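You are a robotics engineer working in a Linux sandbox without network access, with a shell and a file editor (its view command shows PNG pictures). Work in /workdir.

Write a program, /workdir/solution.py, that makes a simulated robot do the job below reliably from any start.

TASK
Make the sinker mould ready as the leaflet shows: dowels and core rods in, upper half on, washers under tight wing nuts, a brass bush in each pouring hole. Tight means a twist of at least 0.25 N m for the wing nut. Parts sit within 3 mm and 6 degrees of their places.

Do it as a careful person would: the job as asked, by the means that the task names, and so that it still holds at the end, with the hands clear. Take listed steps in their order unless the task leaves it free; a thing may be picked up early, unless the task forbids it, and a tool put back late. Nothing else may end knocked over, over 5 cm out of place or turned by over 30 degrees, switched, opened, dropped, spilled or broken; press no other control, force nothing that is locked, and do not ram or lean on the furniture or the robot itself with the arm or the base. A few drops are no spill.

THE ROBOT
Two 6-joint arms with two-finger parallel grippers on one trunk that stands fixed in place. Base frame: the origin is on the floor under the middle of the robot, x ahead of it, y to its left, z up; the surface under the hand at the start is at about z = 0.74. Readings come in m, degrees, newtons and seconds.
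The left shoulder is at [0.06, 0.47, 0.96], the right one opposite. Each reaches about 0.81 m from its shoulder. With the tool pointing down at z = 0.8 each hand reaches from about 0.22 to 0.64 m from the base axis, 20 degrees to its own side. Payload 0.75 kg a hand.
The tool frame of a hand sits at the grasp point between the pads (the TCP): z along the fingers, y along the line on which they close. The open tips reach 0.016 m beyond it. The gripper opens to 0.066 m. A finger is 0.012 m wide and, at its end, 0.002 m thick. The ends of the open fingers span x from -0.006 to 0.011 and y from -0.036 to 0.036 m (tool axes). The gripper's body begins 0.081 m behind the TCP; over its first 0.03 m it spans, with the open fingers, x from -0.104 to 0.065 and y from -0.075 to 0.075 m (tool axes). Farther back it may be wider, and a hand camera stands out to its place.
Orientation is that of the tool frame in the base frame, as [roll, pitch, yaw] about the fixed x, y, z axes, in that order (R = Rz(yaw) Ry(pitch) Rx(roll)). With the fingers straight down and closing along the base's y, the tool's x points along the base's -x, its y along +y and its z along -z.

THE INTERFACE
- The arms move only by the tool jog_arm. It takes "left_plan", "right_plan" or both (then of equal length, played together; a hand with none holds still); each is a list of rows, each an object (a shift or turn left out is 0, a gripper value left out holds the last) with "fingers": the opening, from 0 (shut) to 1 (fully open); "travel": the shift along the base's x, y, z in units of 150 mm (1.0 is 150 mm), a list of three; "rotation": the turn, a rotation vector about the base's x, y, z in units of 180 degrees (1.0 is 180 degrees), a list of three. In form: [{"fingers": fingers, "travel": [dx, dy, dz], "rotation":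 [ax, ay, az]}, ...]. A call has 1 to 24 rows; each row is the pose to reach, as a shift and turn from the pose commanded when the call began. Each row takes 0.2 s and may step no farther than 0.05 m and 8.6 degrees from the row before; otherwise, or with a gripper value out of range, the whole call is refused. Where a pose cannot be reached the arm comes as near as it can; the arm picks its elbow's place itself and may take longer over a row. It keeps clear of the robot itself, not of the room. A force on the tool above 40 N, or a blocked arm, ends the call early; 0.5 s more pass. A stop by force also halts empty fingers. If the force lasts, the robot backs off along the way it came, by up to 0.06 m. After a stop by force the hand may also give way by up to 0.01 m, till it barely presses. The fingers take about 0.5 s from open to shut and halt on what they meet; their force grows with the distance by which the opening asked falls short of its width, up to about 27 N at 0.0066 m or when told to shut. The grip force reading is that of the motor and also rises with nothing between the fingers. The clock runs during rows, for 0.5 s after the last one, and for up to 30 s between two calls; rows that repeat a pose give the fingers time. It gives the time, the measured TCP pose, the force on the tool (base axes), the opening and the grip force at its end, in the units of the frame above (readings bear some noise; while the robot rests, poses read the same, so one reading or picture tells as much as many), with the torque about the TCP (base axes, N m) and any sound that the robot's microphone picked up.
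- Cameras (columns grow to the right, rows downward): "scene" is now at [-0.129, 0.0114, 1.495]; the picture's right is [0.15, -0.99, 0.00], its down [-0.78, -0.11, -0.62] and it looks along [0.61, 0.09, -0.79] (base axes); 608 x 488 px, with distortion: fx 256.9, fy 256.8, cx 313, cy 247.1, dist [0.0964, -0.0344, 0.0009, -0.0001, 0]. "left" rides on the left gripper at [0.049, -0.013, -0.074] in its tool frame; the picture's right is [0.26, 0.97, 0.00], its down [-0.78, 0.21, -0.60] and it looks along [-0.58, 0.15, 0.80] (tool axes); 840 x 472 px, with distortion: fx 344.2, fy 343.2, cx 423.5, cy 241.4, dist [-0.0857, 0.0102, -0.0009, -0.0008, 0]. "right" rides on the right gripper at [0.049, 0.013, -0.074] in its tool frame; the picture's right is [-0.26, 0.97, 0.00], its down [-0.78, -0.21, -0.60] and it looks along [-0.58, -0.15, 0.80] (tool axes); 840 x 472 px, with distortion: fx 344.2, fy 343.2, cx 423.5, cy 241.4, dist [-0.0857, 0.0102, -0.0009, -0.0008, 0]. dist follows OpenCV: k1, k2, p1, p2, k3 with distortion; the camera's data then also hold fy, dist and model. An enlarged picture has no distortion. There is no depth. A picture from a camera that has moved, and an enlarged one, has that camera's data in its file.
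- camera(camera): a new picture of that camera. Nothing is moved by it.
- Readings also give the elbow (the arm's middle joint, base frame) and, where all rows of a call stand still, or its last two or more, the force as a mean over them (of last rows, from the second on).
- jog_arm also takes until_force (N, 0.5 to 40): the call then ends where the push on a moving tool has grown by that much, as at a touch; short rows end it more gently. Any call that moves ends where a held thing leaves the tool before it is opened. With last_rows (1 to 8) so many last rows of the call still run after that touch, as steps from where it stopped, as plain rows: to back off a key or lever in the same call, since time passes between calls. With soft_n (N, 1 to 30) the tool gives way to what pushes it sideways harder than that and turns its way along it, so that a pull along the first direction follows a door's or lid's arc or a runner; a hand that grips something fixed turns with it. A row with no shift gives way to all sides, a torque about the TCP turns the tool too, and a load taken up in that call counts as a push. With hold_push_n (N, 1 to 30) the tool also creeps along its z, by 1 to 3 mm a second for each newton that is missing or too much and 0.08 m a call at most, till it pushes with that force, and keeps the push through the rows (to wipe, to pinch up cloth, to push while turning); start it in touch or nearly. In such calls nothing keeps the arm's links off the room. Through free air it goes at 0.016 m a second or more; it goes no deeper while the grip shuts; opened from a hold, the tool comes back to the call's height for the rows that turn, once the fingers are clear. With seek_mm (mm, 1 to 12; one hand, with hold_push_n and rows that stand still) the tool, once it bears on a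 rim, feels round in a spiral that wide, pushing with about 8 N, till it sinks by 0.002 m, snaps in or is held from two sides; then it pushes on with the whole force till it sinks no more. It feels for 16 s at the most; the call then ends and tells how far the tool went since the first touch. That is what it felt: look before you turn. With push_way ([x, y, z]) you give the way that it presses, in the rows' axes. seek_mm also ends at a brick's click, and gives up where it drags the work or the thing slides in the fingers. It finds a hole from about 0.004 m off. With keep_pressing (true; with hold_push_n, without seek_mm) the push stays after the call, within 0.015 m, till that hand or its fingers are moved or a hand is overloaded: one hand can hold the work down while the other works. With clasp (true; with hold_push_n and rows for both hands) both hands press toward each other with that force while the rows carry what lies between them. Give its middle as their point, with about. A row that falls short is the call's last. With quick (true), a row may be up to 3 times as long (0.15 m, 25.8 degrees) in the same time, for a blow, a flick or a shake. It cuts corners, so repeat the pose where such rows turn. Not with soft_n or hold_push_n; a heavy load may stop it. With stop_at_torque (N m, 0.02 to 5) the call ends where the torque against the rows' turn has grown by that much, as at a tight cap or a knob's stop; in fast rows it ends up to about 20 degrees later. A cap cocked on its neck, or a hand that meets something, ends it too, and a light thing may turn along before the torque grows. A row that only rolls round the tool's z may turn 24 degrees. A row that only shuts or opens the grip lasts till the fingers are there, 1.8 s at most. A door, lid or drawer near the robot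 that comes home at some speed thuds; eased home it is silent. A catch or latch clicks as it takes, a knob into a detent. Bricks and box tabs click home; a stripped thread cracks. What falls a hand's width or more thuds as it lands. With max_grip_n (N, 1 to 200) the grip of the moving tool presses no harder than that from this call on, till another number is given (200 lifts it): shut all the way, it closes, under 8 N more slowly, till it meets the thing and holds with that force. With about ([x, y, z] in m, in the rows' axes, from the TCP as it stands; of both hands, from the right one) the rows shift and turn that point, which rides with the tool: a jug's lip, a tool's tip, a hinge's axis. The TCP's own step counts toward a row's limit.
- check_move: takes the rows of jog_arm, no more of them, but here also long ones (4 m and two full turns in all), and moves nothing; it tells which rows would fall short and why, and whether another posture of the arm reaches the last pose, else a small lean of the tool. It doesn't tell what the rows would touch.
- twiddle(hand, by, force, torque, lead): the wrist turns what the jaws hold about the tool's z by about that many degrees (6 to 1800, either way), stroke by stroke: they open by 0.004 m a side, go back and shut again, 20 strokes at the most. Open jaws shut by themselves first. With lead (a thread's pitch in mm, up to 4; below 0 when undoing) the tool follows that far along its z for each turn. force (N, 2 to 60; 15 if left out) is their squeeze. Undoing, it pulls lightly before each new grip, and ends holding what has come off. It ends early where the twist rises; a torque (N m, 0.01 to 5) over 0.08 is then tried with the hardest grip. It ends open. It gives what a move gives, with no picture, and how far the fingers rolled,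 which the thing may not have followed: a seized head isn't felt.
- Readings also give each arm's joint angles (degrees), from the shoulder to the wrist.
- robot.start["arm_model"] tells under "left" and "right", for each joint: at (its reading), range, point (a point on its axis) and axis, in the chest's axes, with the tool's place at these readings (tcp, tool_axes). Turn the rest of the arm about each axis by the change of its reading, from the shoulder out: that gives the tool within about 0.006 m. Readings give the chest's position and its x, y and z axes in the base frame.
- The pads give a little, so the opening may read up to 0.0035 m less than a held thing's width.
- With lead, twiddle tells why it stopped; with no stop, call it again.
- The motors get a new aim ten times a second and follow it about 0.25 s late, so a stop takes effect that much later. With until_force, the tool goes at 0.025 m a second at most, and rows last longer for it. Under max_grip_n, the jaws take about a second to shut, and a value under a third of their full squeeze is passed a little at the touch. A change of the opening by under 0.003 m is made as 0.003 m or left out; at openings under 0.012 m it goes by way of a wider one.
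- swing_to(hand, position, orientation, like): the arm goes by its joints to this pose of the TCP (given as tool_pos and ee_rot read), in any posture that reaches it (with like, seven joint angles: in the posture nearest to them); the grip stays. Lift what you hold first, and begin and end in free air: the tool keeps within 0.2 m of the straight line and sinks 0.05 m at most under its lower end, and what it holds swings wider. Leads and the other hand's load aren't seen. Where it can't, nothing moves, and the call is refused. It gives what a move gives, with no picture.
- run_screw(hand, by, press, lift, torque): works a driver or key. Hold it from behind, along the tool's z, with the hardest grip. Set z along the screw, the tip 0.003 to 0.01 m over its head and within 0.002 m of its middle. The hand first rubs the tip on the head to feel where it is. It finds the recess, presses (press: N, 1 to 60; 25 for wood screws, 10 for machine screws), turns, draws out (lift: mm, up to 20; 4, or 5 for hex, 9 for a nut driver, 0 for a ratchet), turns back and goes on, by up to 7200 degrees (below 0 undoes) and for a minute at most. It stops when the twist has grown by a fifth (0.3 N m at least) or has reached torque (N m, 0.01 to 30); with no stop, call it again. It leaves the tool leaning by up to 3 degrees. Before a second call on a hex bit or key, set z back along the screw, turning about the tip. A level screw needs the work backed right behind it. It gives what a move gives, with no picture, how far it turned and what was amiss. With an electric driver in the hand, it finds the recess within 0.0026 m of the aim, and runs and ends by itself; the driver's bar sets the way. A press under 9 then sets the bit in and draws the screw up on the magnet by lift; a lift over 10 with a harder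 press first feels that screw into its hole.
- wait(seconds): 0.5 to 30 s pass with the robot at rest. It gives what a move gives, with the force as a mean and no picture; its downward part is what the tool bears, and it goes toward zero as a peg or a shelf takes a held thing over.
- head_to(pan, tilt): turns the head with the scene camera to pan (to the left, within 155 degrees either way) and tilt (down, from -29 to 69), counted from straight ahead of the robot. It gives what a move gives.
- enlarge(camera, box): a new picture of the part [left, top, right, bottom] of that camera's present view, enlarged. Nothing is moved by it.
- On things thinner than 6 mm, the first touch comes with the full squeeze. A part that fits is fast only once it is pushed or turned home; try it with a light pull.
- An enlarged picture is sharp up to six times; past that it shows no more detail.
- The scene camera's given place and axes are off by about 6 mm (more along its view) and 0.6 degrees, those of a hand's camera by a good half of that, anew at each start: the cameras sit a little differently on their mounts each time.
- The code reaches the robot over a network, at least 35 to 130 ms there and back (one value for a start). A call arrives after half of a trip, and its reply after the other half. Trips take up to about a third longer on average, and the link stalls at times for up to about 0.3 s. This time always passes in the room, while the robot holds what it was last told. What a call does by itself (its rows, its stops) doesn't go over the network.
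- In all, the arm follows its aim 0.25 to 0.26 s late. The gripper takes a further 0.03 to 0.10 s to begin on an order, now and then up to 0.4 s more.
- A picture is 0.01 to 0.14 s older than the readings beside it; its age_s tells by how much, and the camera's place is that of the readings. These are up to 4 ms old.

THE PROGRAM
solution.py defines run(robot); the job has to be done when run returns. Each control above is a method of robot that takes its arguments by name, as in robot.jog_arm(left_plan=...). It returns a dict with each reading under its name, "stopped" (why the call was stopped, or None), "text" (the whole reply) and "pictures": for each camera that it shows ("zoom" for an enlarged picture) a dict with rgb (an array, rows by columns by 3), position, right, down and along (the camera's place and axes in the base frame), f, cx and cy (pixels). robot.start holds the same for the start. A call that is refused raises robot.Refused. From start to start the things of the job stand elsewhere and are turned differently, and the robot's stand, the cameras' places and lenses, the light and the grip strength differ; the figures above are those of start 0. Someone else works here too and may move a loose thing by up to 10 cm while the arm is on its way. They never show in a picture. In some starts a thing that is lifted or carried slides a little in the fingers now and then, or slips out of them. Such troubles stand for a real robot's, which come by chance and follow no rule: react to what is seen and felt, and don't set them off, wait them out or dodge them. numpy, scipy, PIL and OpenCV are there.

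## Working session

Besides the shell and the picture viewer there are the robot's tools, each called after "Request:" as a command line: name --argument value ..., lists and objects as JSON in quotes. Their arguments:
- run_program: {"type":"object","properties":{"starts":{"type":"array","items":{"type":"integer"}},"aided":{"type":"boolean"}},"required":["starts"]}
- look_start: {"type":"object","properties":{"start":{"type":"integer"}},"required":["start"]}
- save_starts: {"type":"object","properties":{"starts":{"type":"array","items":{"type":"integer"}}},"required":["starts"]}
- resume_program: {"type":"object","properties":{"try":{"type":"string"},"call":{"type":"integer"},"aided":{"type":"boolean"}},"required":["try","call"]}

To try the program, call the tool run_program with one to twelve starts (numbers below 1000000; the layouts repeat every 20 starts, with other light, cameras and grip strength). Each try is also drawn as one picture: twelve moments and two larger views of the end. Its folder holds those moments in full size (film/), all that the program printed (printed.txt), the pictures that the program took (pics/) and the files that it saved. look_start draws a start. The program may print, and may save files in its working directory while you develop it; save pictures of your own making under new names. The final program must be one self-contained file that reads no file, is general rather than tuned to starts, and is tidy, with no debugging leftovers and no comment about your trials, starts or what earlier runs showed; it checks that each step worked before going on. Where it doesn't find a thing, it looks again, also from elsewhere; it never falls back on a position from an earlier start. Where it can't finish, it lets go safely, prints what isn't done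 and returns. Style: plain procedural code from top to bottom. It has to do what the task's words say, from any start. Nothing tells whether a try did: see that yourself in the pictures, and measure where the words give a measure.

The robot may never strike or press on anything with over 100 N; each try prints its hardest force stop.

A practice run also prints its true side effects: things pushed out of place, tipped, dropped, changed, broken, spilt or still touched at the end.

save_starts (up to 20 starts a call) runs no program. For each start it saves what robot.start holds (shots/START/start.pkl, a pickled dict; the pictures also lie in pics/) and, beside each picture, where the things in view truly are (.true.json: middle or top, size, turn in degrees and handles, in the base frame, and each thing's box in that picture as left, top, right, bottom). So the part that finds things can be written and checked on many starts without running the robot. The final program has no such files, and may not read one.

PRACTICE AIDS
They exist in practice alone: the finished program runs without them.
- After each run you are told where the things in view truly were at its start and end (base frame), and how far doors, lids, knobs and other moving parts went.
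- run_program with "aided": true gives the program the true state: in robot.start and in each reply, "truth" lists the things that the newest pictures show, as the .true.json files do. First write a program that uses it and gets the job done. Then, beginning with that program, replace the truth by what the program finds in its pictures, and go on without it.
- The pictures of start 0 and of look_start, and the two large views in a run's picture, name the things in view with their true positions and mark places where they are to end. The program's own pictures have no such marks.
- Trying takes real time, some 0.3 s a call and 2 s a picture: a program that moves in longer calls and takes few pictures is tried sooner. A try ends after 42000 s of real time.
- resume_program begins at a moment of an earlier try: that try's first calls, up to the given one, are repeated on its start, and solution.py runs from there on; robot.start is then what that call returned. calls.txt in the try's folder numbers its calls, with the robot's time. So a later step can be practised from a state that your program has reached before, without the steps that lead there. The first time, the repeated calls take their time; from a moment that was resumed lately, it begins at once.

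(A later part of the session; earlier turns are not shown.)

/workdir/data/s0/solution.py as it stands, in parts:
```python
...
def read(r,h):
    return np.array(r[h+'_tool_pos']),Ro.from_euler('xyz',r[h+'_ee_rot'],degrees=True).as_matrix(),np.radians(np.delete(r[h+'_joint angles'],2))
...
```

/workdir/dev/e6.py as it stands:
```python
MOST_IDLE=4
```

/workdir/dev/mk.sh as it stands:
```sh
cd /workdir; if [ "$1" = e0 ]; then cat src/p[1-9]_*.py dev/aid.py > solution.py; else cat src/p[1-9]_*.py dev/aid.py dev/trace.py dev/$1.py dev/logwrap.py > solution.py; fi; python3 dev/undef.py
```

```bash
cd /workdir; cat src/p6_plan.py
```

```text
# ---------------------------------------------------------------- room and grips

CELL, MAP_CORNER, MAP_SIZE = 2 * MM, np.array([0.1, -0.8]), np.array([400, 826])
MAP_POINTS = np.stack(np.meshgrid(*[np.arange(n) * CELL for n in MAP_SIZE], indexing="ij"), -1) + MAP_CORNER
FULL_OPENING = 66 * MM
PLAYS = np.array([10, 7, 4.5]) * MM
LEEWAY = 3 * MM
TIP = np.array([3.1, 0, 16.7]) * MM
WORKING_REACH = 0.592
# The upper front edge of the robot's own plinth, as x and z.
PLINTH_CORNER = np.array([0.168, 0.822])
SET_DOWN_COST = 5
UPPER_MASS = 0.5


def cells_of(points):
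    x, y = (np.clip(((points[..., i] - MAP_CORNER[i]) / CELL + 0.5).astype(int), 0, MAP_SIZE[i] - 1) for i in (0, 1))
    return x * MAP_SIZE[1] + y


def disc(radius):
    return cv2.getStructuringElement(cv2.MORPH_ELLIPSE, (2 * radius + 1, 2 * radius + 1))


def front_edge(job, view):
    """How far ahead the bench begins."""
    aim_view(job, view)
    rows = MAP_POINTS[55:200, 160:640:8]
    green = sample(colours_of(job, view), project(view, np.dstack([rows, 0 * rows[..., 0] + TABLE]))[0].round()) == BENCH
    return rows[np.argmax(green.mean(1) > 0.4), 0, 0]


def chart_clutter(job, view):
    """Maps the height of whatever large stands on the bench and is no part of the job, taken to be as deep as high."""
    colours = colours_of(job, view)
    foreign = ((colours == WOOD) | (colours > DIM)).astype(np.uint8)
    for thing in known(job):
        blank(view, foreign, FORMS[thing.kind], place_of(job, thing), 0)
    foreign = cv2.morphologyEx(cv2.morphologyEx(foreign, cv2.MORPH_CLOSE, disc(1)), cv2.MORPH_OPEN, disc(12))
    points = MAP_POINTS[::2, ::2]
    covered, heights = points[..., 0] > job.front + 0.01, np.full(points.shape[:2], TABLE, np.float32)
    for level in np.arange(0, 0.7, 0.014):
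        covered &= sample(foreign, project(view, np.dstack([points, 0 * heights + TABLE + level]))[0].round()) > 0
        heights += covered * 0.55 * 0.014
    heights = cv2.morphologyEx(heights, cv2.MORPH_CLOSE, np.ones((1, 21)))
    job.clutter = cv2.resize(heights, tuple(MAP_SIZE[::-1]), interpolation=cv2.INTER_NEAREST)
    job.clutter[MAP_POINTS[..., 0] < job.front] = TABLE - 2 * MM


def relief(job, things):
    """The height of the clutter and of the given things over each cell."""
    heights = job.clutter.copy()
    for thing in things:
        for solid in FORMS[thing.kind].solids:
            corners = apply(thing.T, solid["corners"])[:, :2] - MAP_CORNER
            window = tuple(slice(max(0, int(a / CELL)), int(b / CELL) + 2) for a, b in zip(corners.min(0), corners.max(0)))
            normals = solid["normals"] @ thing.T[:3, :3].T
            room = solid["offsets"] + normals @ thing.T[:3, 3] - MAP_POINTS[window] @ normals[:, :2].T
            room += 0.6 * MM * np.linalg.norm(normals[:, :2], axis=1)
            up = normals[:, 2] > -1e-6
            top = (room[..., up] / np.maximum(normals[up, 2], 1e-6)).min(-1)
            bottom = (room[..., ~up] / normals[~up, 2]).max(-1)
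            heights[window] = np.maximum(heights[window], np.where(top > bottom, top, 0))
    return heights


def room_of(job, *besides):
    """The relief of all that is not held, as it is and widened for finger tips, fingers and the gripper's body."""
    heights = relief(job, [thing for thing in known(job) if not thing.hand and thing not in besides])
    return Record(plain=heights, **{name: cv2.dilate(heights, disc(radius)).ravel()
                                    for name, radius in (("tips", 1), ("fingers", 2), ("body", 5))})


def hand_points(opening):
    """Points on the finger tips, on the rest of the fingers and on the gripper's body, in the tool's axes."""
    def slices(levels, count):
        return np.array([(x, side * (opening / MM / 2 + y), z) for z in levels for side in (-1, 1)
                         for x in np.linspace(-1.75 - 0.38 * (16.7 - z), 8.1 + 0.26 * (16.7 - z), count)
                         for y in (0.1 * (16.7 - z), 1.7 + 0.41 * (16.7 - z))]) * MM

    body = [(x, y, z) for x, z in ((-17, -72), (19, -72), (-25, -100), (30, -100)) for y in range(-78, 79, 26)]
    body += [(x, y, z) for x, z in ((55, -71), (66, -82), (36, -85), (-104, -95), (-114, -120), (-84, -105), (-40, -87))
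             for y in (-21, 0, 21)]
    body += [(x, y, -190) for x in (-40, 40) for y in (-40, 40)]
    return slices((16.7, 12, 7, 1), 3), slices((-6, -15, -25, -36, -48), 4), np.array(body) * MM


def headroom(heights, T, points):
    """How far the lowest of some points, carried by each of the poses T, stays over a relief."""
    moved = points.astype(np.float32) @ T[:, :3, :3].astype(np.float32).transpose(0, 2, 1) + T[:, None, :3, 3].astype(np.float32)
    return (moved[..., 2] - heights[cells_of(moved)]).min(1)


def tip_room(heights, T, width, play):
    """How far the finger tips stay over a relief while they shut on a part from play beyond its width."""
    return headroom(heights, T, np.vstack([hand_points(width + play)[0], hand_points(width)[0]]))


def crowding(room, T, width):
    """What it costs to grip something of this width at the poses T; infinite where the hand has no room."""
    _, fingers, body = hand_points(width + PLAYS[0])
    space = headroom(room.body, T, body) / MM
    cost = np.where(space < 3, np.inf, np.maximum(12 - space, 0) / 4.5)
    free = np.flatnonzero(cost < np.inf)
    T = T[free]
    edge = np.vstack([hand_points(width + play)[0][:12] for play in (0, PLAYS[-1])])
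    space = headroom(room.fingers, T, fingers) / MM
    cost[free] += np.where((space < -2) | (headroom(room.plain.ravel(), T, edge) < -LEEWAY), np.inf, np.maximum(3 - space, 0))
    for heights, play, weight in ((room.tips, PLAYS[-1], 4), (room.tips, PLAYS[0], 1.5), (room.body, PLAYS[0], 0.4)):
        cost[free] += weight * np.clip((MM - tip_room(heights, T, width, play)) / (6 * MM), 0, 1)
    return cost


def plinth_room(T):
    """How much room the gripper has at the poses T before the robot takes it to meet its own plinth."""
    body = T[:, :3] @ np.array([(-0.006, 0, -0.073, 1), (-0.032, 0, -0.104, 1)]).T
    return np.linalg.norm(np.maximum(body[:, ::2] - PLINTH_CORNER[:, None], 0), axis=1).min(1) - 0.095


def strain(job, hand, T, load=0):
    """What the arm's posture costs with the tool at the poses T; infinite where it is out of reach."""
    q, reach = readings_for(job, hand, T)
    spare = np.minimum(q - JOINT_LOW, JOINT_HIGH - q)
    stretch = reach + 0.024 * load
    cost = (np.maximum(stretch - 0.54, 0) / 0.035) ** 2 + (np.maximum(stretch - 0.574, 0) / 0.01) ** 2
    cost += (np.arccos(np.clip(-T[:, 2, 2], -1, 1)) / (32 * DEG)) ** 2 + (T[:, 2, 1] / 0.2) ** 2
    cost += (np.maximum(35 * DEG - spare[:, 4], 0) / (20 * DEG)) ** 2 + 0.1 * np.abs(q[:, 5])
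    return np.where((plinth_room(T) > 0) & (reach < WORKING_REACH) & (spare > 6 * DEG).all(1), cost, np.inf)


def pose_over(job, point, distance, opening, anew=False):
    """The hand and pose, pointing at a point from a distance, that are easiest to get to or that see it anew."""
    poses = np.array([pose(point) @ spin(2, yaw * DEG) @ spin(1, lean * DEG) @ DOWN @ pose(-distance * EZ)
                      for yaw in range(0, 360, 15) for lean in range(-30, 41, 10)])
    ways = np.array([np.abs(readings_for(job, hand, poses)[0] - job.arms[hand].q).max(1) for hand in HANDS])
    cost = np.array([strain(job, hand, poses) for hand in HANDS]) + 3 * crowding(room_of(job), poses, opening)
    cost += 2 * np.abs(ways - job.dice.uniform(1.2, 2.6)) if anew else 0.5 * ways
    side, best = np.unravel_index(cost.argmin(), cost.shape)
    return HANDS[side] if cost.min() < np.inf else None, poses[best]


def make_grip(T, width, bite, seats=False, roll=24, load=0, risk=0):
    """A pinch of the origin of T, with the tips bite millimetres past it and the jaws up to roll degrees off level."""
    return Record(T=T @ DOWN @ pose(bite * MM * EZ - TIP), width=width * MM, seats=seats, roll=roll * DEG, load=load, risk=risk)


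def grips_across(height, heading, width, bite, leans=range(-180, 180, 5), seats=True, **more):
    """Grips at a height on a part's axis that lean from it by some degrees."""
    return [make_grip(pose(height * MM * EZ) @ spin(2, heading * DEG) @ spin(1, lean * DEG), width, bite, seats, **more)
            for lean in leans]


def grips_along(height, width, bite, headings=(0,), **more):
    """Grips of a part by its ends."""
    return [make_grip(pose(height * MM * EZ) @ spin(2, heading * DEG) @ spin(0, side * DEG), width, bite, **more)
            for heading in headings for side in (-90, 90)]


HUB_GRIP = make_grip(pose(np.array([-1.6, 0, -5.3]) * MM), 15.3, 1.5, seats=True)
GRIPS = {"dowel": (grips_across(9, 0, 9.7, 1.5) + grips_along(0, 30, 2.5)
                   + grips_across(-1, 0, 9.7, 1.5, seats=False)[::3] + grips_across(-9, 0, 9.7, 1.5, seats=False)[::3]),
         "rod": grips_across(-27, 0, 12.8, 2.5) + grips_across(-4, 0, 3.8, 2, seats=False)[::2],
         "bush": grips_across(4, 0, 21.6, 2.5) + grips_along(0, 22.2, 3),
         "washer": grips_across(0, 0, 21.8, 0.7, range(-35, 36, 5)),
         "upper": [grip for heading in (0, 180)
                   for grip in grips_across(2.5, heading, 52, 1.5, range(-30, 31, 5), load=UPPER_MASS)],
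         "nut": ([HUB_GRIP] + grips_across(-5.3, 0, 15.3, 1.5, range(-35, 36, 5), seats=False)
                 + grips_across(-5.3, 0, 15.3, 0.5, range(160, 201, 10), seats=False, roll=35)
                 + grips_along(-5.3, 9.4, 0.5, np.linspace(-30, 30, 9), roll=65)
                 + grips_along(-5.3, 9.4, -3.2, range(-30, 31, 15), roll=65, risk=5))}
# The turns about its axis that leave a part as it was.
ALIKE = {kind: spin(2, np.arange(0, 360, step) * DEG)
         for kind, step in dict(dowel=10, bush=10, washer=10, rod=90, nut=180, upper=360).items()}
# A rod that lies rolled a little may be pinched askew, and either end of a dowel may become its top.
ASKEW = dict(ALIKE, rod=(ALIKE["rod"][:, None] @ spin(2, np.array([0, -10, 10, -20, 20]) * DEG)).reshape(-1, 4, 4),
             dowel=np.vstack([ALIKE["dowel"], ALIKE["dowel"] @ spin(0, np.pi)]))


def grip_costs(job, room, places, turns, grips):
    """For each place of a part, each hand and each grip: the cost at the best of some turns, and that turn."""
    parts = np.reshape(places, (-1, 1, 4, 4)) @ turns
    costs = np.full((len(places), 2, len(grips), len(turns)), np.inf)
    for g, grip in enumerate(grips):
        upward = parts[:, :, 2, :3] @ grip.T[:3, :3]
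        place, turned = np.nonzero((upward[..., 2] < -np.cos(max(grip.roll, 58 * DEG)))
                                   & (np.abs(upward[..., 1]) < np.sin(grip.roll)))
        T = parts[place, turned] @ grip.T
        cost = np.array([strain(job, hand, T, grip.load) for hand in HANDS])
        some = np.flatnonzero(cost.min(0) < np.inf)
        if len(some):
            cost[:, some] += crowding(room, T[some], grip.width)
        costs[place, :, g, turned] = cost.T + grip.risk
    return costs.min(-1), costs.argmin(-1)


def parking_places(job, room, kind, barred, tilts):
    """Poses with one of some tilts in which a part can be set down on flat free ground, clear of the barred cells."""
    form, places, dice = FORMS[kind], [], job.dice
    high = cv2.dilate(room.plain + barred, disc(5)).ravel()
    low = cv2.erode(room.plain, disc(2)).ravel()
    levels = TABLE + MM * np.array([0, PLATE_TOP, BOARD_TOP] + [UPPER_TOP] * (kind == "washer"))
    spots = MAP_POINTS[::5, ::5].reshape(-1, 2)
    far = np.array([np.linalg.norm(spots - SHOULDER[hand][:2], axis=1) for hand in HANDS])
    spots = spots[np.argsort(far.max(0) + dice.uniform(0, 0.25, len(spots)) + (far.min(0) > 0.6) + (spots[:, 0] < job.front + 0.04))]
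    for tilt in tilts:
        yaws = [0] if kind in ROUND and tilt[2, 2] == 1 else np.arange(0, 360, 30)
        for yaw in yaws:
            T = spin(2, yaw * DEG) @ tilt
            steps = [np.linspace(a, b, int((b - a) / (6 * MM)) + 2) for a, b in zip(form.corners.min(0), form.corners.max(0))]
            foot = np.unique(apply(T, np.stack(np.meshgrid(*steps), -1).reshape(-1, 3))[:, :2].round(4), axis=0)
            cells = cells_of(spots[:1500, None] + foot)
            floor = low[cells].min(1)
            flat = np.flatnonzero((high[cells].max(1) < floor + MM) & (np.abs(floor[:, None] - levels).min(1) < MM))
            flat = np.r_[flat[:12], dice.permutation(flat[12:])[:12]] if len(yaws) > 1 else flat[:400:3]
            places += [pose([*spots[i], floor[i] - apply(T, form.corners)[:, 2].min()]) @ T for i in flat]
    return places


def tipping_places(job):
    """Poses on the mould from which a nut falls upright, and those it falls into.

    A nut on its side can only be held by its end faces, and the hand has to roll far to raise it: that takes a high place.
    """
    upright = [job.base.T @ pose(np.array([x, BLOCK_Y, UPPER_TOP + 10]) * MM) @ spin(2, yaw * DEG)
               for x in (-51, -17, 17, 51) for yaw in range(0, 360, 15)]
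    edge = pose(np.array([0, -7.75, -10]) * MM)
    ways = (edge @ spin(0, 30 * DEG) @ inverse(edge), np.eye(4))
    return ([T @ way @ spin(2, turned * DEG) for T in upright for turned in range(-30, 31, 15)] for way in ways)


def toppling_places(places):
    """Poses on its wing tips from which a nut falls on its side, and those of some places that it falls into."""
    tips, lying = pose(9.5 * MM * EZ), [T for T in places if T[2, 2] < 0.5][::3]
    return [raised(T @ tips @ spin(0, 67 * DEG) @ inverse(tips), -6 * MM) for T in lying], lying


def plan_route(job, kind, seats, barred=0, tilts=None):
    """The places on the way of a part, what is left to do from each, and what each grip costs from then on.

    Without seats, the way ends at any parking place.
    """
    def costs_at(places):
        return grip_costs(job, room, places, ALIKE[kind], GRIPS[kind])[0]

    room = room_of(job, *[thing for thing in loose(job, kind) if seats and lies_on_mould(job, thing) and kind != "nut"])
    tilts = tilts or [spin(0, rest * DEG) for rest in dict(rod=(90,), upper=(0,), washer=(0,)).get(kind, (0, 90))]
    places = seats + parking_places(job, room, kind, barred, tilts)
    put = costs_at(places)
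    put[:len(seats), :, [not grip.seats for grip in GRIPS[kind]]] = np.inf
    rests, take = places, put
    if kind == "nut":
        for tipped, fallen in [toppling_places(places)] + ([tipping_places(job)] if seats else []):
            put, take = np.vstack([put, costs_at(tipped)]), np.vstack([take, costs_at(fallen)])
            places, rests = places + tipped, rests + fallen
    left = np.where(np.arange(len(places)) < (len(seats) or len(places)), 0, np.inf)
    for _ in range(5):
        onward = (put + left[:, None, None]).min(0, initial=np.inf)
        left = np.minimum(left, (take + onward).min((1, 2)) + SET_DOWN_COST)
    return Record(places=places, rests=rests, seats=len(seats), left=left, onward=onward)


def best_move(job, thing, route):
    """The hand and grip with which a part is best picked up for a route; the more often it was tried, the more by chance."""
    costs, turns = grip_costs(job, room_of(job, thing), [thing.T], ASKEW[thing.kind], GRIPS[thing.kind])
    total = costs[0] + route.onward + max(thing.tries - 2, 0) * job.dice.uniform(0, 1, route.onward.shape)
    at = np.unravel_index(total.argmin(), total.shape)
    return Record(thing=thing, cost=total[at], effort=costs[0][at], hand=HANDS[at[0]], grip=GRIPS[thing.kind][at[1]],
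                  turn=ASKEW[thing.kind][turns[0][at]])


def best_push(job, thing):
    """Where a finger tip begins and ends that pushes a part to where it has the best grip, as low as there is room."""
    room, points = room_of(job, thing), apply(thing.T, FORMS[thing.kind].point)
    middle, low, high = points.mean(0), points[:, 2].min(), points[:, 2].max()
    beside = min(known(job, *FITTINGS), key=lambda other: np.linalg.norm(other.T[:3, 3] - middle))
    ways = np.repeat(spin(2, yaw_of(beside.T) + np.arange(16) * np.pi / 8)[:, :3, 0], 3, 0)
    shifts = ways * np.tile([0.02, 0.035, 0.05], 16)[:, None]
    starts = middle + ways * ((ways @ (points - middle).T).min(1, keepdims=True) - 8 * MM)
    ends = middle + shifts - 5 * MM * ways
    ground = cv2.dilate(room.plain, disc(3)).ravel()[cells_of(np.linspace(starts, ends, 20))].max(0)
    starts[:, 2] = ends[:, 2] = level = np.maximum(ground + 1.5 * MM, low + 2 * MM)
    passed = points + np.linspace(0.2, 1, 5)[:, None, None, None] * shifts[:, None]
    blocked = (room.plain.ravel()[cells_of(passed)] > passed[..., 2] + 2 * MM).mean((0, 2))
    costs = grip_costs(job, room, [pose(shift) @ thing.T for shift in shifts], ASKEW[thing.kind], GRIPS[thing.kind])[0]
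    costs = np.minimum(costs.min((1, 2)), 20) + 300 * blocked + 40 * np.linalg.norm(shifts, axis=1)
    costs += 5 * (level - low) / (high - low) + 5 * np.maximum(level + 4 * MM - high, 0) / MM
    costs += 100 * (passed[-1, ..., 0].min(-1) < job.front + 0.02) + job.dice.uniform(0, thing.tries, len(costs))
    for i in np.argsort(costs):
        if pose_over(job, starts[i], TIP[2], 0)[0]:
            return starts[i], ends[i]
    raise Trouble(f"no finger gets at the {thing.kind}")


def best_place(job, hand, route):
    """Where on its route a part is best put, as it now sits in the hand: the place's index and the part's turn."""
    thing, grip, side = job.arms[hand].held, job.arms[hand].grip, HANDS.index(hand)
    held = Record(**{**vars(grip), "T": inverse(thing.T)})
    room = room_of(job)
    for drop in (0, 3 * MM, 6 * MM):
        costs, turns = grip_costs(job, room, [raised(T, drop) for T in route.places], ALIKE[thing.kind], [held])
        total = costs[:, side, 0] + route.left
        total[:route.seats] += -SET_DOWN_COST / 2 if grip.seats else np.inf
        if total.min(initial=np.inf) < np.inf:
            return total.argmin(), ALIKE[thing.kind][turns[total.argmin(), side, 0]]
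    raise Trouble(f"no way to put the {thing.kind} down")


# ---------------------------------------------------------------- bringing the mould within reach

DRAG_X = 103 * MM
TRAIL = 0.27
EASY_REACH = 0.555
# A corner of the base may stand out so far over the bench's edge before a foot goes over it.
MOST_OVERHANG = 20 * MM


def state_of(T):
    """The base's x, y and yaw."""
    return np.r_[T[:2, 3], yaw_of(T)]


def base_poses(states):
    T = spin(2, states[..., 2])
    T[..., :2, 3], T[..., 2, 3] = states[..., :2], TABLE
    return T


def on_base(states, x, y):
    """Where a point of the base (metres) lies in some states."""
    c, s = np.cos(states[..., 2]), np.sin(states[..., 2])
    return np.stack([states[..., 0] + c * x - s * y, states[..., 1] + s * x + c * y], -1)


def shortfall(hand, states, seat, axis=None):
    """How far an upright hand falls short of a seat; if it may lean along one axis of the base only, counted along that."""
    to = on_base(states, *seat[:2, 3]) - SHOULDER[hand][:2]
    if axis is None:
        return np.maximum(np.linalg.norm(to, axis=-1) - EASY_REACH, 0)
    to = np.abs(on_base(states * [0, 0, -1], to[..., 0], to[..., 1]))
    room = EASY_REACH ** 2 - to[..., 1 - axis] ** 2
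    return np.maximum(to[..., axis] - np.sign(room) * np.sqrt(np.abs(room)), 0)


def awkwardness(job, states):
    """How hard the mould is to work on: above all, a hand has to stand upright over each stud."""
    cost = sum((np.minimum(*(shortfall(hand, states, seat) for hand in HANDS)) / 0.01) ** 2 for seat in SEATS["nut"])
    cost += (np.maximum(job.front - plate_outline(states)[..., 0].min(-1), 0) / 0.015) ** 2
    for kind, axis, most in (("dowel", None, 4), ("rod", 1, 4), ("upper", 0, 12), ("bush", None, 4)):
        hand = HANDS[int(sum(thing.T[1, 3] for thing in loose(job, kind)) < 0)]
        cost += sum(np.minimum((shortfall(hand, states, seat, axis) / 0.1) ** 2, 1) * most for seat in SEATS[kind]) / 2
    return cost


def drag_grips(end):
    """Tool poses in the base's axes with the fingers on the sides of its block, at one of its ends."""
    return np.array([pose([end * DRAG_X, BLOCK_Y * MM, (17 + abs(roll) / 6) * MM]) @ spin(0, roll * DEG)
                     @ spin(1, lean * DEG) @ spin(2, flip) @ DOWN @ pose(-TIP)
                     for roll in (0, -11, 11) for lean in range(-40, 41, 10) for flip in (0, np.pi)])


def plate_outline(states):
    x, y = np.linspace(-0.13, 0.13, 14), np.linspace(-0.055, 0.055, 7)
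    return on_base(states[..., None, :], np.r_[x, x, 0 * y - 0.13, 0 * y + 0.13], np.r_[0 * x - 0.055, 0 * x + 0.055, y, y])


def free_distance(heights):
    return cv2.distanceTransform((heights < TABLE + MM).astype(np.uint8), cv2.DIST_L2, 3).ravel() * CELL


def pulled(state, end, shifts):
    """The states that the base passes through when one end is led along each of some shifts, in centimetre steps."""
    held, yaw, trace = on_base(state, end * DRAG_X, BLOCK_Y * MM), np.full(len(shifts), state[2]), []
    for step in range(1, 17):
        yaw = yaw + end * (np.cos(yaw) * shifts[:, 1] - np.sin(yaw) * shifts[:, 0]) / TRAIL
        trace.append(np.c_[on_base(np.c_[held + step * shifts, yaw], -end * DRAG_X, -BLOCK_Y * MM), yaw])
    return np.array(trace)


def stroke_costs(job, state, end, grip, ways):
    """What each centimetre costs that an end is led along some ways: the fingers slip on a lengthwise or a rolled pull."""
    cost = 0.02 + 0.15 * (ways @ spin(2, state[2])[:2, 0]) ** 4 + 0.6 * (abs(grip[1, 2]) > 0.1)
    for there, same, way in job.vain:
        if same == end and np.linalg.norm((there - state) / [0.02, 0.02, 0.15]) < 1:
            cost += 3 * (ways @ way > 0.7)
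    return cost


def plan_drags(job):
    """The strokes that bring the base, drawn like a trailer by one end or the other, to a better place."""
    fixed = free_distance(relief(job, known(job, *BOARDS)))
    movable, room = free_distance(relief(job, loose(job))), room_of(job)
    start = state_of(job.base.T)
    least = min(7 * MM, fixed[cells_of(plate_outline(start))].min())
    nearest = min(job.front - MOST_OVERHANG, plate_outline(start)[:, 0].min() - MM)
    ways = spin(2, np.arange(24) * np.pi / 12)[:, :2, 0]
    grips = {end: drag_grips(end) for end in (-1, 1)}
    beam, best = [(0, start, [])], (awkwardness(job, start), [])
    for depth in range(8):
        ahead = []
        for (spent, state, strokes), end, hand in product(beam, grips, HANDS):
            tools = base_poses(state) @ grips[end]
            effort = strain(job, hand, tools) + 60 * np.abs(tools[:, 2, 1])
            effort += 0 if depth else crowding(room, tools, FULL_OPENING - PLAYS[-1])
            if effort.min() == np.inf:
                continue
            grip, trace = grips[end][effort.argmin()], pulled(state, end, 0.01 * ways)
            rim = plate_outline(trace)
            barred = (fixed[cells_of(rim)].min(-1) < least) | (rim[..., 0].min(-1) < nearest)
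            barred |= strain(job, hand, base_poses(trace.reshape(-1, 3)) @ grip).reshape(barred.shape) == np.inf
            cost = stroke_costs(job, state, end, grip, ways) + 0.4 * (movable[cells_of(rim)].min(-1) < least)
            cost = np.cumsum(np.where(barred, np.inf, cost), 0) + spent + 0.8 + 0.15 * effort.min()
            ahead += [(cost[step, i], trace[step, i], strokes, hand, end, grip, trace[:step + 1, i])
                      for step, i in np.argwhere(cost < np.inf) if step]
        if not ahead:
            break
        states = np.array([way[1] for way in ahead])
        worth = np.array([way[0] for way in ahead]) + awkwardness(job, states)
        order = np.argsort(worth)
        order = order[np.sort(np.unique(np.round(states[order] / [0.02, 0.02, 0.12]), axis=0, return_index=True)[1])]
        beam = [(spent, state, strokes + [Record(hand=hand, end=end, grip=grip, states=trace)])
                for spent, state, strokes, hand, end, grip, trace in (ahead[i] for i in order[:60])]
        best = min(best, (worth[order[0]], beam[0][2]), key=lambda way: way[0])
    return best[1]


def swept_cells(strokes):
    """A map of where the base passes."""
    cells = np.zeros(MAP_SIZE, np.uint8)
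    for stroke in strokes:
        for rim in plate_outline(stroke.states):
            paint(cells, (rim - MAP_CORNER)[:, ::-1] / CELL, 1)
    return cells
```

```bash
cd /workdir; cat src/p7_move.py src/p3_arm.py
```

```text
# ---------------------------------------------------------------- moving

PARKED = {hand: pose([0.25, SHOULDER[hand][1], 1.05]) @ DOWN for hand in HANDS}
# A load is carried with the arm well bent: in a stretched arm the joints' friction reads as a great force.
LADEN_REACH = 0.555


def take_reply(job, hand, reply):
    arm = job.arms[hand]
    note_readings(job, reply)
    if reply["stopped"] or "out of reach" in reply["text"]:
        arm.aim, arm.astray = arm.q, True
        raise Trouble(f"the {hand} arm stopped: {reply['stopped'] or 'out of reach'}")


def send(job, hand, aims, opening=None, **options):
    """Commands the joint angles in aims one after the other, slowly under a load."""
    arm = job.arms[hand]
    start, poses, longest = chain(hand, arm.aim)[0], [], (0.011, 0.04) if arm.load else (0.04, 0.146)
    for a, b in zip([arm.aim] + aims, aims):
        count = int(abs(b - a)[2] / (1.5 * DEG)) + 1 if arm.load else 1
        while True:
            path = [chain(hand, a + (b - a) * i / count)[0] for i in range(count + 1)]
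            steps = np.array([gap(*pair) for pair in zip(path[1:], path)])
            excess = (np.linalg.norm(steps.reshape(-1, 2, 3), axis=2) / longest).max()
            if excess <= 1:
                break
            count = int(count * excess) + 1
        poses += path[1:]
    grip = {}
    if opening is not None:
        arm.asked = min(opening, FULL_OPENING)
        grip["fingers"] = arm.asked / FULL_OPENING
    while poses:
        steps = [gap(T, start) for T in poses[:20]]
        rows = [dict(travel=list(d[:3] / 0.15), rotation=list(d[3:] / np.pi), **grip) for d in steps]
        take_reply(job, hand, job.robot.jog_arm(**{hand + "_plan": rows}, **options))
        start, poses = poses[len(steps) - 1], poses[20:]
    arm.aim = aims[-1]


def swing(job, hand, aim):
    """Commands joint angles directly, after which the commanded pose is known for sure."""
    arm, T = job.arms[hand], chain(hand, aim)[0]
    angles = Rotation.from_matrix(T[:3, :3]).as_euler("xyz", degrees=True)
    like = np.insert(aim / DEG * ([1] * 6 if hand == "right" else [-1, 1, 1, -1, 1, -1]), 2, 0)
    for _ in range(3):
        reply = job.robot.swing_to(hand=hand, position=list(T[:3, 3]), orientation=list(angles), like=list(like))
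        if arm.held or "left the tool" not in (reply["stopped"] or ""):
            break
    take_reply(job, hand, reply)
    arm.aim, arm.astray = aim, False


def aim_for(arm, hand, q, last):
    """The command under which the joints come from the readings last to rest at q, for all their sag and friction."""
    arm.way = np.where(np.abs(q - last) > 0.02 * DEG, np.sign(q - last), arm.way)
    return q + yielding(hand, q, arm.load) + arm.way * FRICTION_LAG


def follow(job, hand, path, rest=0, **options):
    """Goes through a list of joint readings; a joint that turns back has its slack taken up first."""
    arm = job.arms[hand]
    before = arm.way
    aims = [aim_for(arm, hand, path[0], arm.q)]
    if (arm.way != before)[1:3].any():
        aims.insert(0, arm.q + yielding(hand, arm.q, arm.load) + 0.7 * arm.way * FRICTION_LAG)
    aims += [aim_for(arm, hand, q, last) for q, last in zip(path[1:], path)]
    send(job, hand, aims + aims[-1:] * rest, **options)


def creep(job, hand, T, point=TIP):
    """Makes a short move that brings a point of the tool exactly to its place.

    The shoulder sticks too much for that, so it stays as it is where a slight lean of the tool makes up for it;
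    the lean is slighter with the upper half, which jams on its dowels unless it is level.
    """
    arm, q = job.arms[hand], solve(job, hand, T)
    tool, points, axes = chain(hand, q)
    effect = np.vstack([np.cross(axes, apply(tool, point) - points).T / 0.01, axes.T])
    change = np.insert(np.linalg.lstsq(np.delete(effect, 1, 1), -effect[:, 1], rcond=None)[0], 1, 1) * (arm.q[1] - q[1])
    if np.linalg.norm(axes.T @ change) < (1 if arm.load else 3) * DEG and abs(change[1]) < (0.6 if arm.load else 2) * DEG:
        q += change
        arm.way[1] = 0
    swing(job, hand, aim_for(arm, hand, q, arm.q))


def line_to(job, hand, T, pace):
    """The joint readings along the straight way to T, about pace apart and kept within the joints' range."""
    start = tool_of(job, hand)
    d = gap(T, start)
    count = int(max(np.linalg.norm(d[:3]) / pace, np.linalg.norm(d[3:]) / (6 * DEG))) + 1
    path = readings_for(job, hand, [nudge(start, d * (i + 1) / count) for i in range(count)])[0]
    return list(np.clip(np.unwrap([job.arms[hand].q, *path], axis=0)[1:], JOINT_LOW, JOINT_HIGH))


def glide(job, hand, T, pace=10 * MM, rest=1):
    solve(job, hand, T)
    follow(job, hand, line_to(job, hand, T, pace), rest)


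def set_jaws(job, hand, opening):
    send(job, hand, [job.arms[hand].aim], opening)


def is_rolled(T):
    return abs(T[2, 1]) > 0.6


def lifted(job, hand, T, height, most=LONGEST_REACH - 2 * MM):
    """T raised along the fingers' faces, and drawn toward the shoulder as far as it would reach beyond most."""
    T = pose(height * (EZ if is_rolled(T) else unit(EZ - T[2, 1] * T[:3, 1]))) @ T
    excess = readings_for(job, hand, T)[1] - most
    return pose(max(excess, 0) * unit(SHOULDER[hand] - apply(T, -WRIST_TO_TCP * EZ))) @ T


def lift(job, hand, height, pace=10 * MM):
    """Draws a hand up from where it is, as well as its joints allow."""
    follow(job, hand, line_to(job, hand, lifted(job, hand, tool_of(job, hand), height), pace), rest=1)


def route_to(job, hand, q):
    """Joint readings that lead to q, over whatever stands in the way."""
    arm, heights = job.arms[hand], room_of(job).body
    points = np.vstack(hand_points(FULL_OPENING) + hand_points(0)[:1])
    if arm.held:
        points = np.vstack([points, apply(arm.held.T, FORMS[arm.held.kind].point[::5])])
    ends, routes = [tool_of(job, hand), tool_of(job, hand, q)], []
    most = LADEN_REACH if arm.load else LONGEST_REACH - 2 * MM
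    for floor in TABLE + np.array([0, 0.07, 0.1, 0.13, 0.17, 0.22, 0.3]):
        rises = [max(0, floor - apply(T, points)[:, 2].min()) for T in ends]
        corners = [readings_for(job, hand, lifted(job, hand, T, rise, most))[0] for T, rise in zip(ends, rises)]
        corners = [arm.q] + [np.clip(corner, JOINT_LOW, JOINT_HIGH) for corner in corners] + [q]
        poses = np.array([tool_of(job, hand, a + (b - a) * share) for a, b, count in zip(corners, corners[1:], (4, 30, 4))
                          for share in np.linspace(0, 1, count)])
        space, wanted = headroom(heights, poses, points), 0.022
        for T, there in zip(ends, space[[0, -1]]):
            away = np.linalg.norm((poses - T)[:, :2] @ np.array([[0.05, 0], [0, 0.05], [0, 0], [1, 1]]), axis=1).max(-1)
            wanted = np.minimum(wanted, there - 3 * MM + 0.5 * away)
        routes.append((min(0, (space - wanted).min(), plinth_room(poses).min() + 5 * MM), corners[1:]))
        if routes[-1][0] == 0:
            break
    return max(routes, key=lambda way: way[0])[1]


def regain(job, hand):
    """After a stop, lifts the hand and gives it a known command again."""
    arm = job.arms[hand]
    if arm.astray:
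        arm.way = np.zeros(6)
        lift(job, hand, np.clip(TABLE + (0.12 if arm.load else 0.2) - tool_of(job, hand)[2, 3], 0.001, 0.09))
        swing(job, hand, aim_for(arm, hand, arm.q, arm.q))


def go(job, hand, q, opening=None):
    regain(job, hand)
    arm, path = job.arms[hand], []
    for corner in route_to(job, hand, q):
        if np.abs(corner - (path[-1] if path else arm.q)).max() > 0.3 * DEG:
            path.append(corner)
    arm.parked = False
    follow(job, hand, path or [q], rest=1, opening=opening)


def park(job, hand):
    if not job.arms[hand].parked:
        go(job, hand, joints_for(hand, PARKED[hand])[0])
        job.arms[hand].parked = True


def travel(job, hand, T, opening=None):
    """Takes a hand to a pose in free air, with the other one out of the way."""
    q = solve(job, hand, T)
    park(job, HANDS[1 - HANDS.index(hand)])
    go(job, hand, q, opening)

# ---------------------------------------------------------------- the arms

SHOULDER = {"left": np.array([0.06, 0.47, 0.96]), "right": np.array([0.06, -0.47, 0.96])}
UPPER_ARM, FOREARM, WRIST_TO_TCP = np.array([0.06, 0, 0.3]), 0.3, 0.2
JOINT_AXES = (2, 1, 1, 0, 1, 0)
JOINT_LOW, JOINT_HIGH = np.array([[-100, -70, 20, -130, 10, -174], [100, 70, 165, 130, 124, 174]]) * DEG
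LONGEST_REACH = 0.599
STIFFNESS = np.array([43, 265, 227, 10, 37, 10.4])
FRICTION_LAG = np.array([0.11, 1.1, 0.45, 0.1, 0.25, 0.15]) * DEG
DOWN = spin(1, np.pi)


def chain(hand, q):
    """The tool's pose, and a point on the axis and the axis of each joint, at the joint angles q."""
    links = (SHOULDER[hand], 0 * EX, UPPER_ARM, FOREARM * EX, 0 * EX, 0 * EX)
    T, points, axes = np.eye(4), [], []
    for link, axis, angle in zip(links, JOINT_AXES, q - [0, 0, np.pi / 2, 0, 0, 0]):
        T = T @ pose(link) @ spin(axis, angle)
        points.append(T[:3, 3])
        axes.append(T[:3, axis])
    return T @ pose(WRIST_TO_TCP * EX) @ spin(1, np.pi / 2), np.array(points), np.array(axes)


def joints_for(hand, T):
    """The joint angles for one tool pose or many, and how far the wrist then is from the shoulder."""
    wrist = T[..., :3, 3] - WRIST_TO_TCP * T[..., :3, 2] - SHOULDER[hand]
    reach = np.linalg.norm(wrist, axis=-1)
    upper, crook = np.linalg.norm(UPPER_ARM), np.arctan2(UPPER_ARM[0], UPPER_ARM[2])
    waist = np.arctan2(wrist[..., 1], wrist[..., 0])
    shoulder = (np.arctan2(np.hypot(wrist[..., 0], wrist[..., 1]), wrist[..., 2]) - crook
                - np.arccos(np.clip((upper ** 2 + reach ** 2 - FOREARM ** 2) / (2 * upper * reach), -1, 1)))
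    elbow = np.pi + crook - np.arccos(np.clip((upper ** 2 + FOREARM ** 2 - reach ** 2) / (2 * upper * FOREARM), -1, 1))
    M = spin(1, np.pi / 2 - shoulder - elbow) @ spin(2, -waist) @ T @ spin(1, -np.pi / 2)
    return np.stack([waist, shoulder, elbow, np.arctan2(M[..., 1, 0], -M[..., 2, 0]),
                     np.arccos(np.clip(M[..., 0, 0], -1, 1)), np.arctan2(M[..., 0, 1], M[..., 0, 2])], -1), reach


def yielding(hand, q, load, pull=(0, 0, 0)):
    """How far the joints give way under a pull (N) of the tool and under the share of the arm's weight and of
    a load (kg) that the motors do not make up for."""
    T, points, axes = chain(hand, q)
    torque = np.zeros(6)
    for place, count, force in ((points[2], 2, 16.6 * EZ), (points[3], 3, 4.9 * EZ),
                                (T[:3, 3], 6, (0.7 + 3.4 * load) * EZ + pull)):
        torque[:count] += (axes[:count] * np.cross(place - points[:count], force)).sum(1)
    return torque / STIFFNESS


# The filter's state: the scene camera's error, then for each arm the errors of its joints' zeros, of its stand,
# what is left over near its present posture and the error of its camera's mount, then a nudge for each thing.
SCENE = slice(0, 6)
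ZEROS, STAND, LOCAL, MOUNT = ({hand: slice(6 + 24 * i + 6 * k, 12 + 24 * i + 6 * k) for i, hand in enumerate(HANDS)}
                              for k in range(4))
FIRST_THING = 54
LOCAL_DOUBT = doubt(0.45, 0.13)


def stand_of(job, hand):
    return nudge(pose(SHOULDER[hand]), job.error[STAND[hand]]) @ pose(-SHOULDER[hand])


def tool_of(job, hand, q=None):
    """Where the tool truly is when the joints read q, or now."""
    q = job.arms[hand].q if q is None else q
    return nudge(stand_of(job, hand) @ chain(hand, q + job.error[ZEROS[hand]])[0], job.error[LOCAL[hand]])


def readings_for(job, hand, T):
    """What the joints read with the tool truly at one pose or many, and the wrist's reach."""
    local = job.error[LOCAL[hand]]
    T = np.array(T)
    T[..., :3, :3] = turn(-local[3:]) @ T[..., :3, :3]
    T[..., :3, 3] -= local[:3]
    q, reach = joints_for(hand, inverse(stand_of(job, hand)) @ T)
    return (q - job.error[ZEROS[hand]] + np.pi) % (2 * np.pi) - np.pi, reach


def solve(job, hand, T):
    q, reach = readings_for(job, hand, T)
    if np.any(reach > LONGEST_REACH) or np.any(q < JOINT_LOW) or np.any(q > JOINT_HIGH):
        raise Trouble(f"out of the {hand} hand's reach")
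    return q


def tool_sway(job, hand, point):
    """How errors of the state nudge the tool, about point."""
    T, points, axes = chain(hand, job.arms[hand].q + job.error[ZEROS[hand]])
    M = np.zeros((6, len(job.P)))
    M[:, ZEROS[hand]] = np.vstack([np.cross(axes, point - points).T, axes.T])
    M[:, STAND[hand]] = lever(SHOULDER[hand], point)
    M[:, LOCAL[hand]] = lever(T[:3, 3], point)
    return M


def loosen(job, hand, keep):
    """Forgets all but the share keep of what is known about the arm's error near its last posture."""
    part = LOCAL[hand]
    job.error[part] *= keep
    job.P[part] *= keep
    job.P[:, part] *= keep
    job.P[part, part] += (1 - keep ** 2) * LOCAL_DOUBT


def note_posture(job, hand, T):
    arm = job.arms[hand]
    moved = gap(T, arm.read)
    loosen(job, hand, np.exp(-np.linalg.norm(moved[:3]) / 0.25 - np.linalg.norm(moved[3:]) / 1.5))
    arm.read, arm.q = T, joints_for(hand, T)[0]


def read_pose(reply, hand):
    return pose(reply[hand + "_tool_pos"], Rotation.from_euler("xyz", reply[hand + "_ee_rot"], degrees=True).as_matrix())


def note_readings(job, reply):
    for hand, arm in job.arms.items():
        note_posture(job, hand, read_pose(reply, hand))
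        arm.opening, arm.force = reply[hand + "_opening"], np.array(reply[hand + "_wrist_force"])
        arm.torque = -arm.read[:3, 2] @ reply[hand + "_moment"]
```

```bash
cd /workdir; echo "MOST_IDLE=12" > dev/e6.py; rm -rf src_bak46; cp -r src src_bak46; bash dev/mk.sh e6; python3 -c "import ast;ast.parse(open('solution.py').read())"
```

```text
(no output)
```

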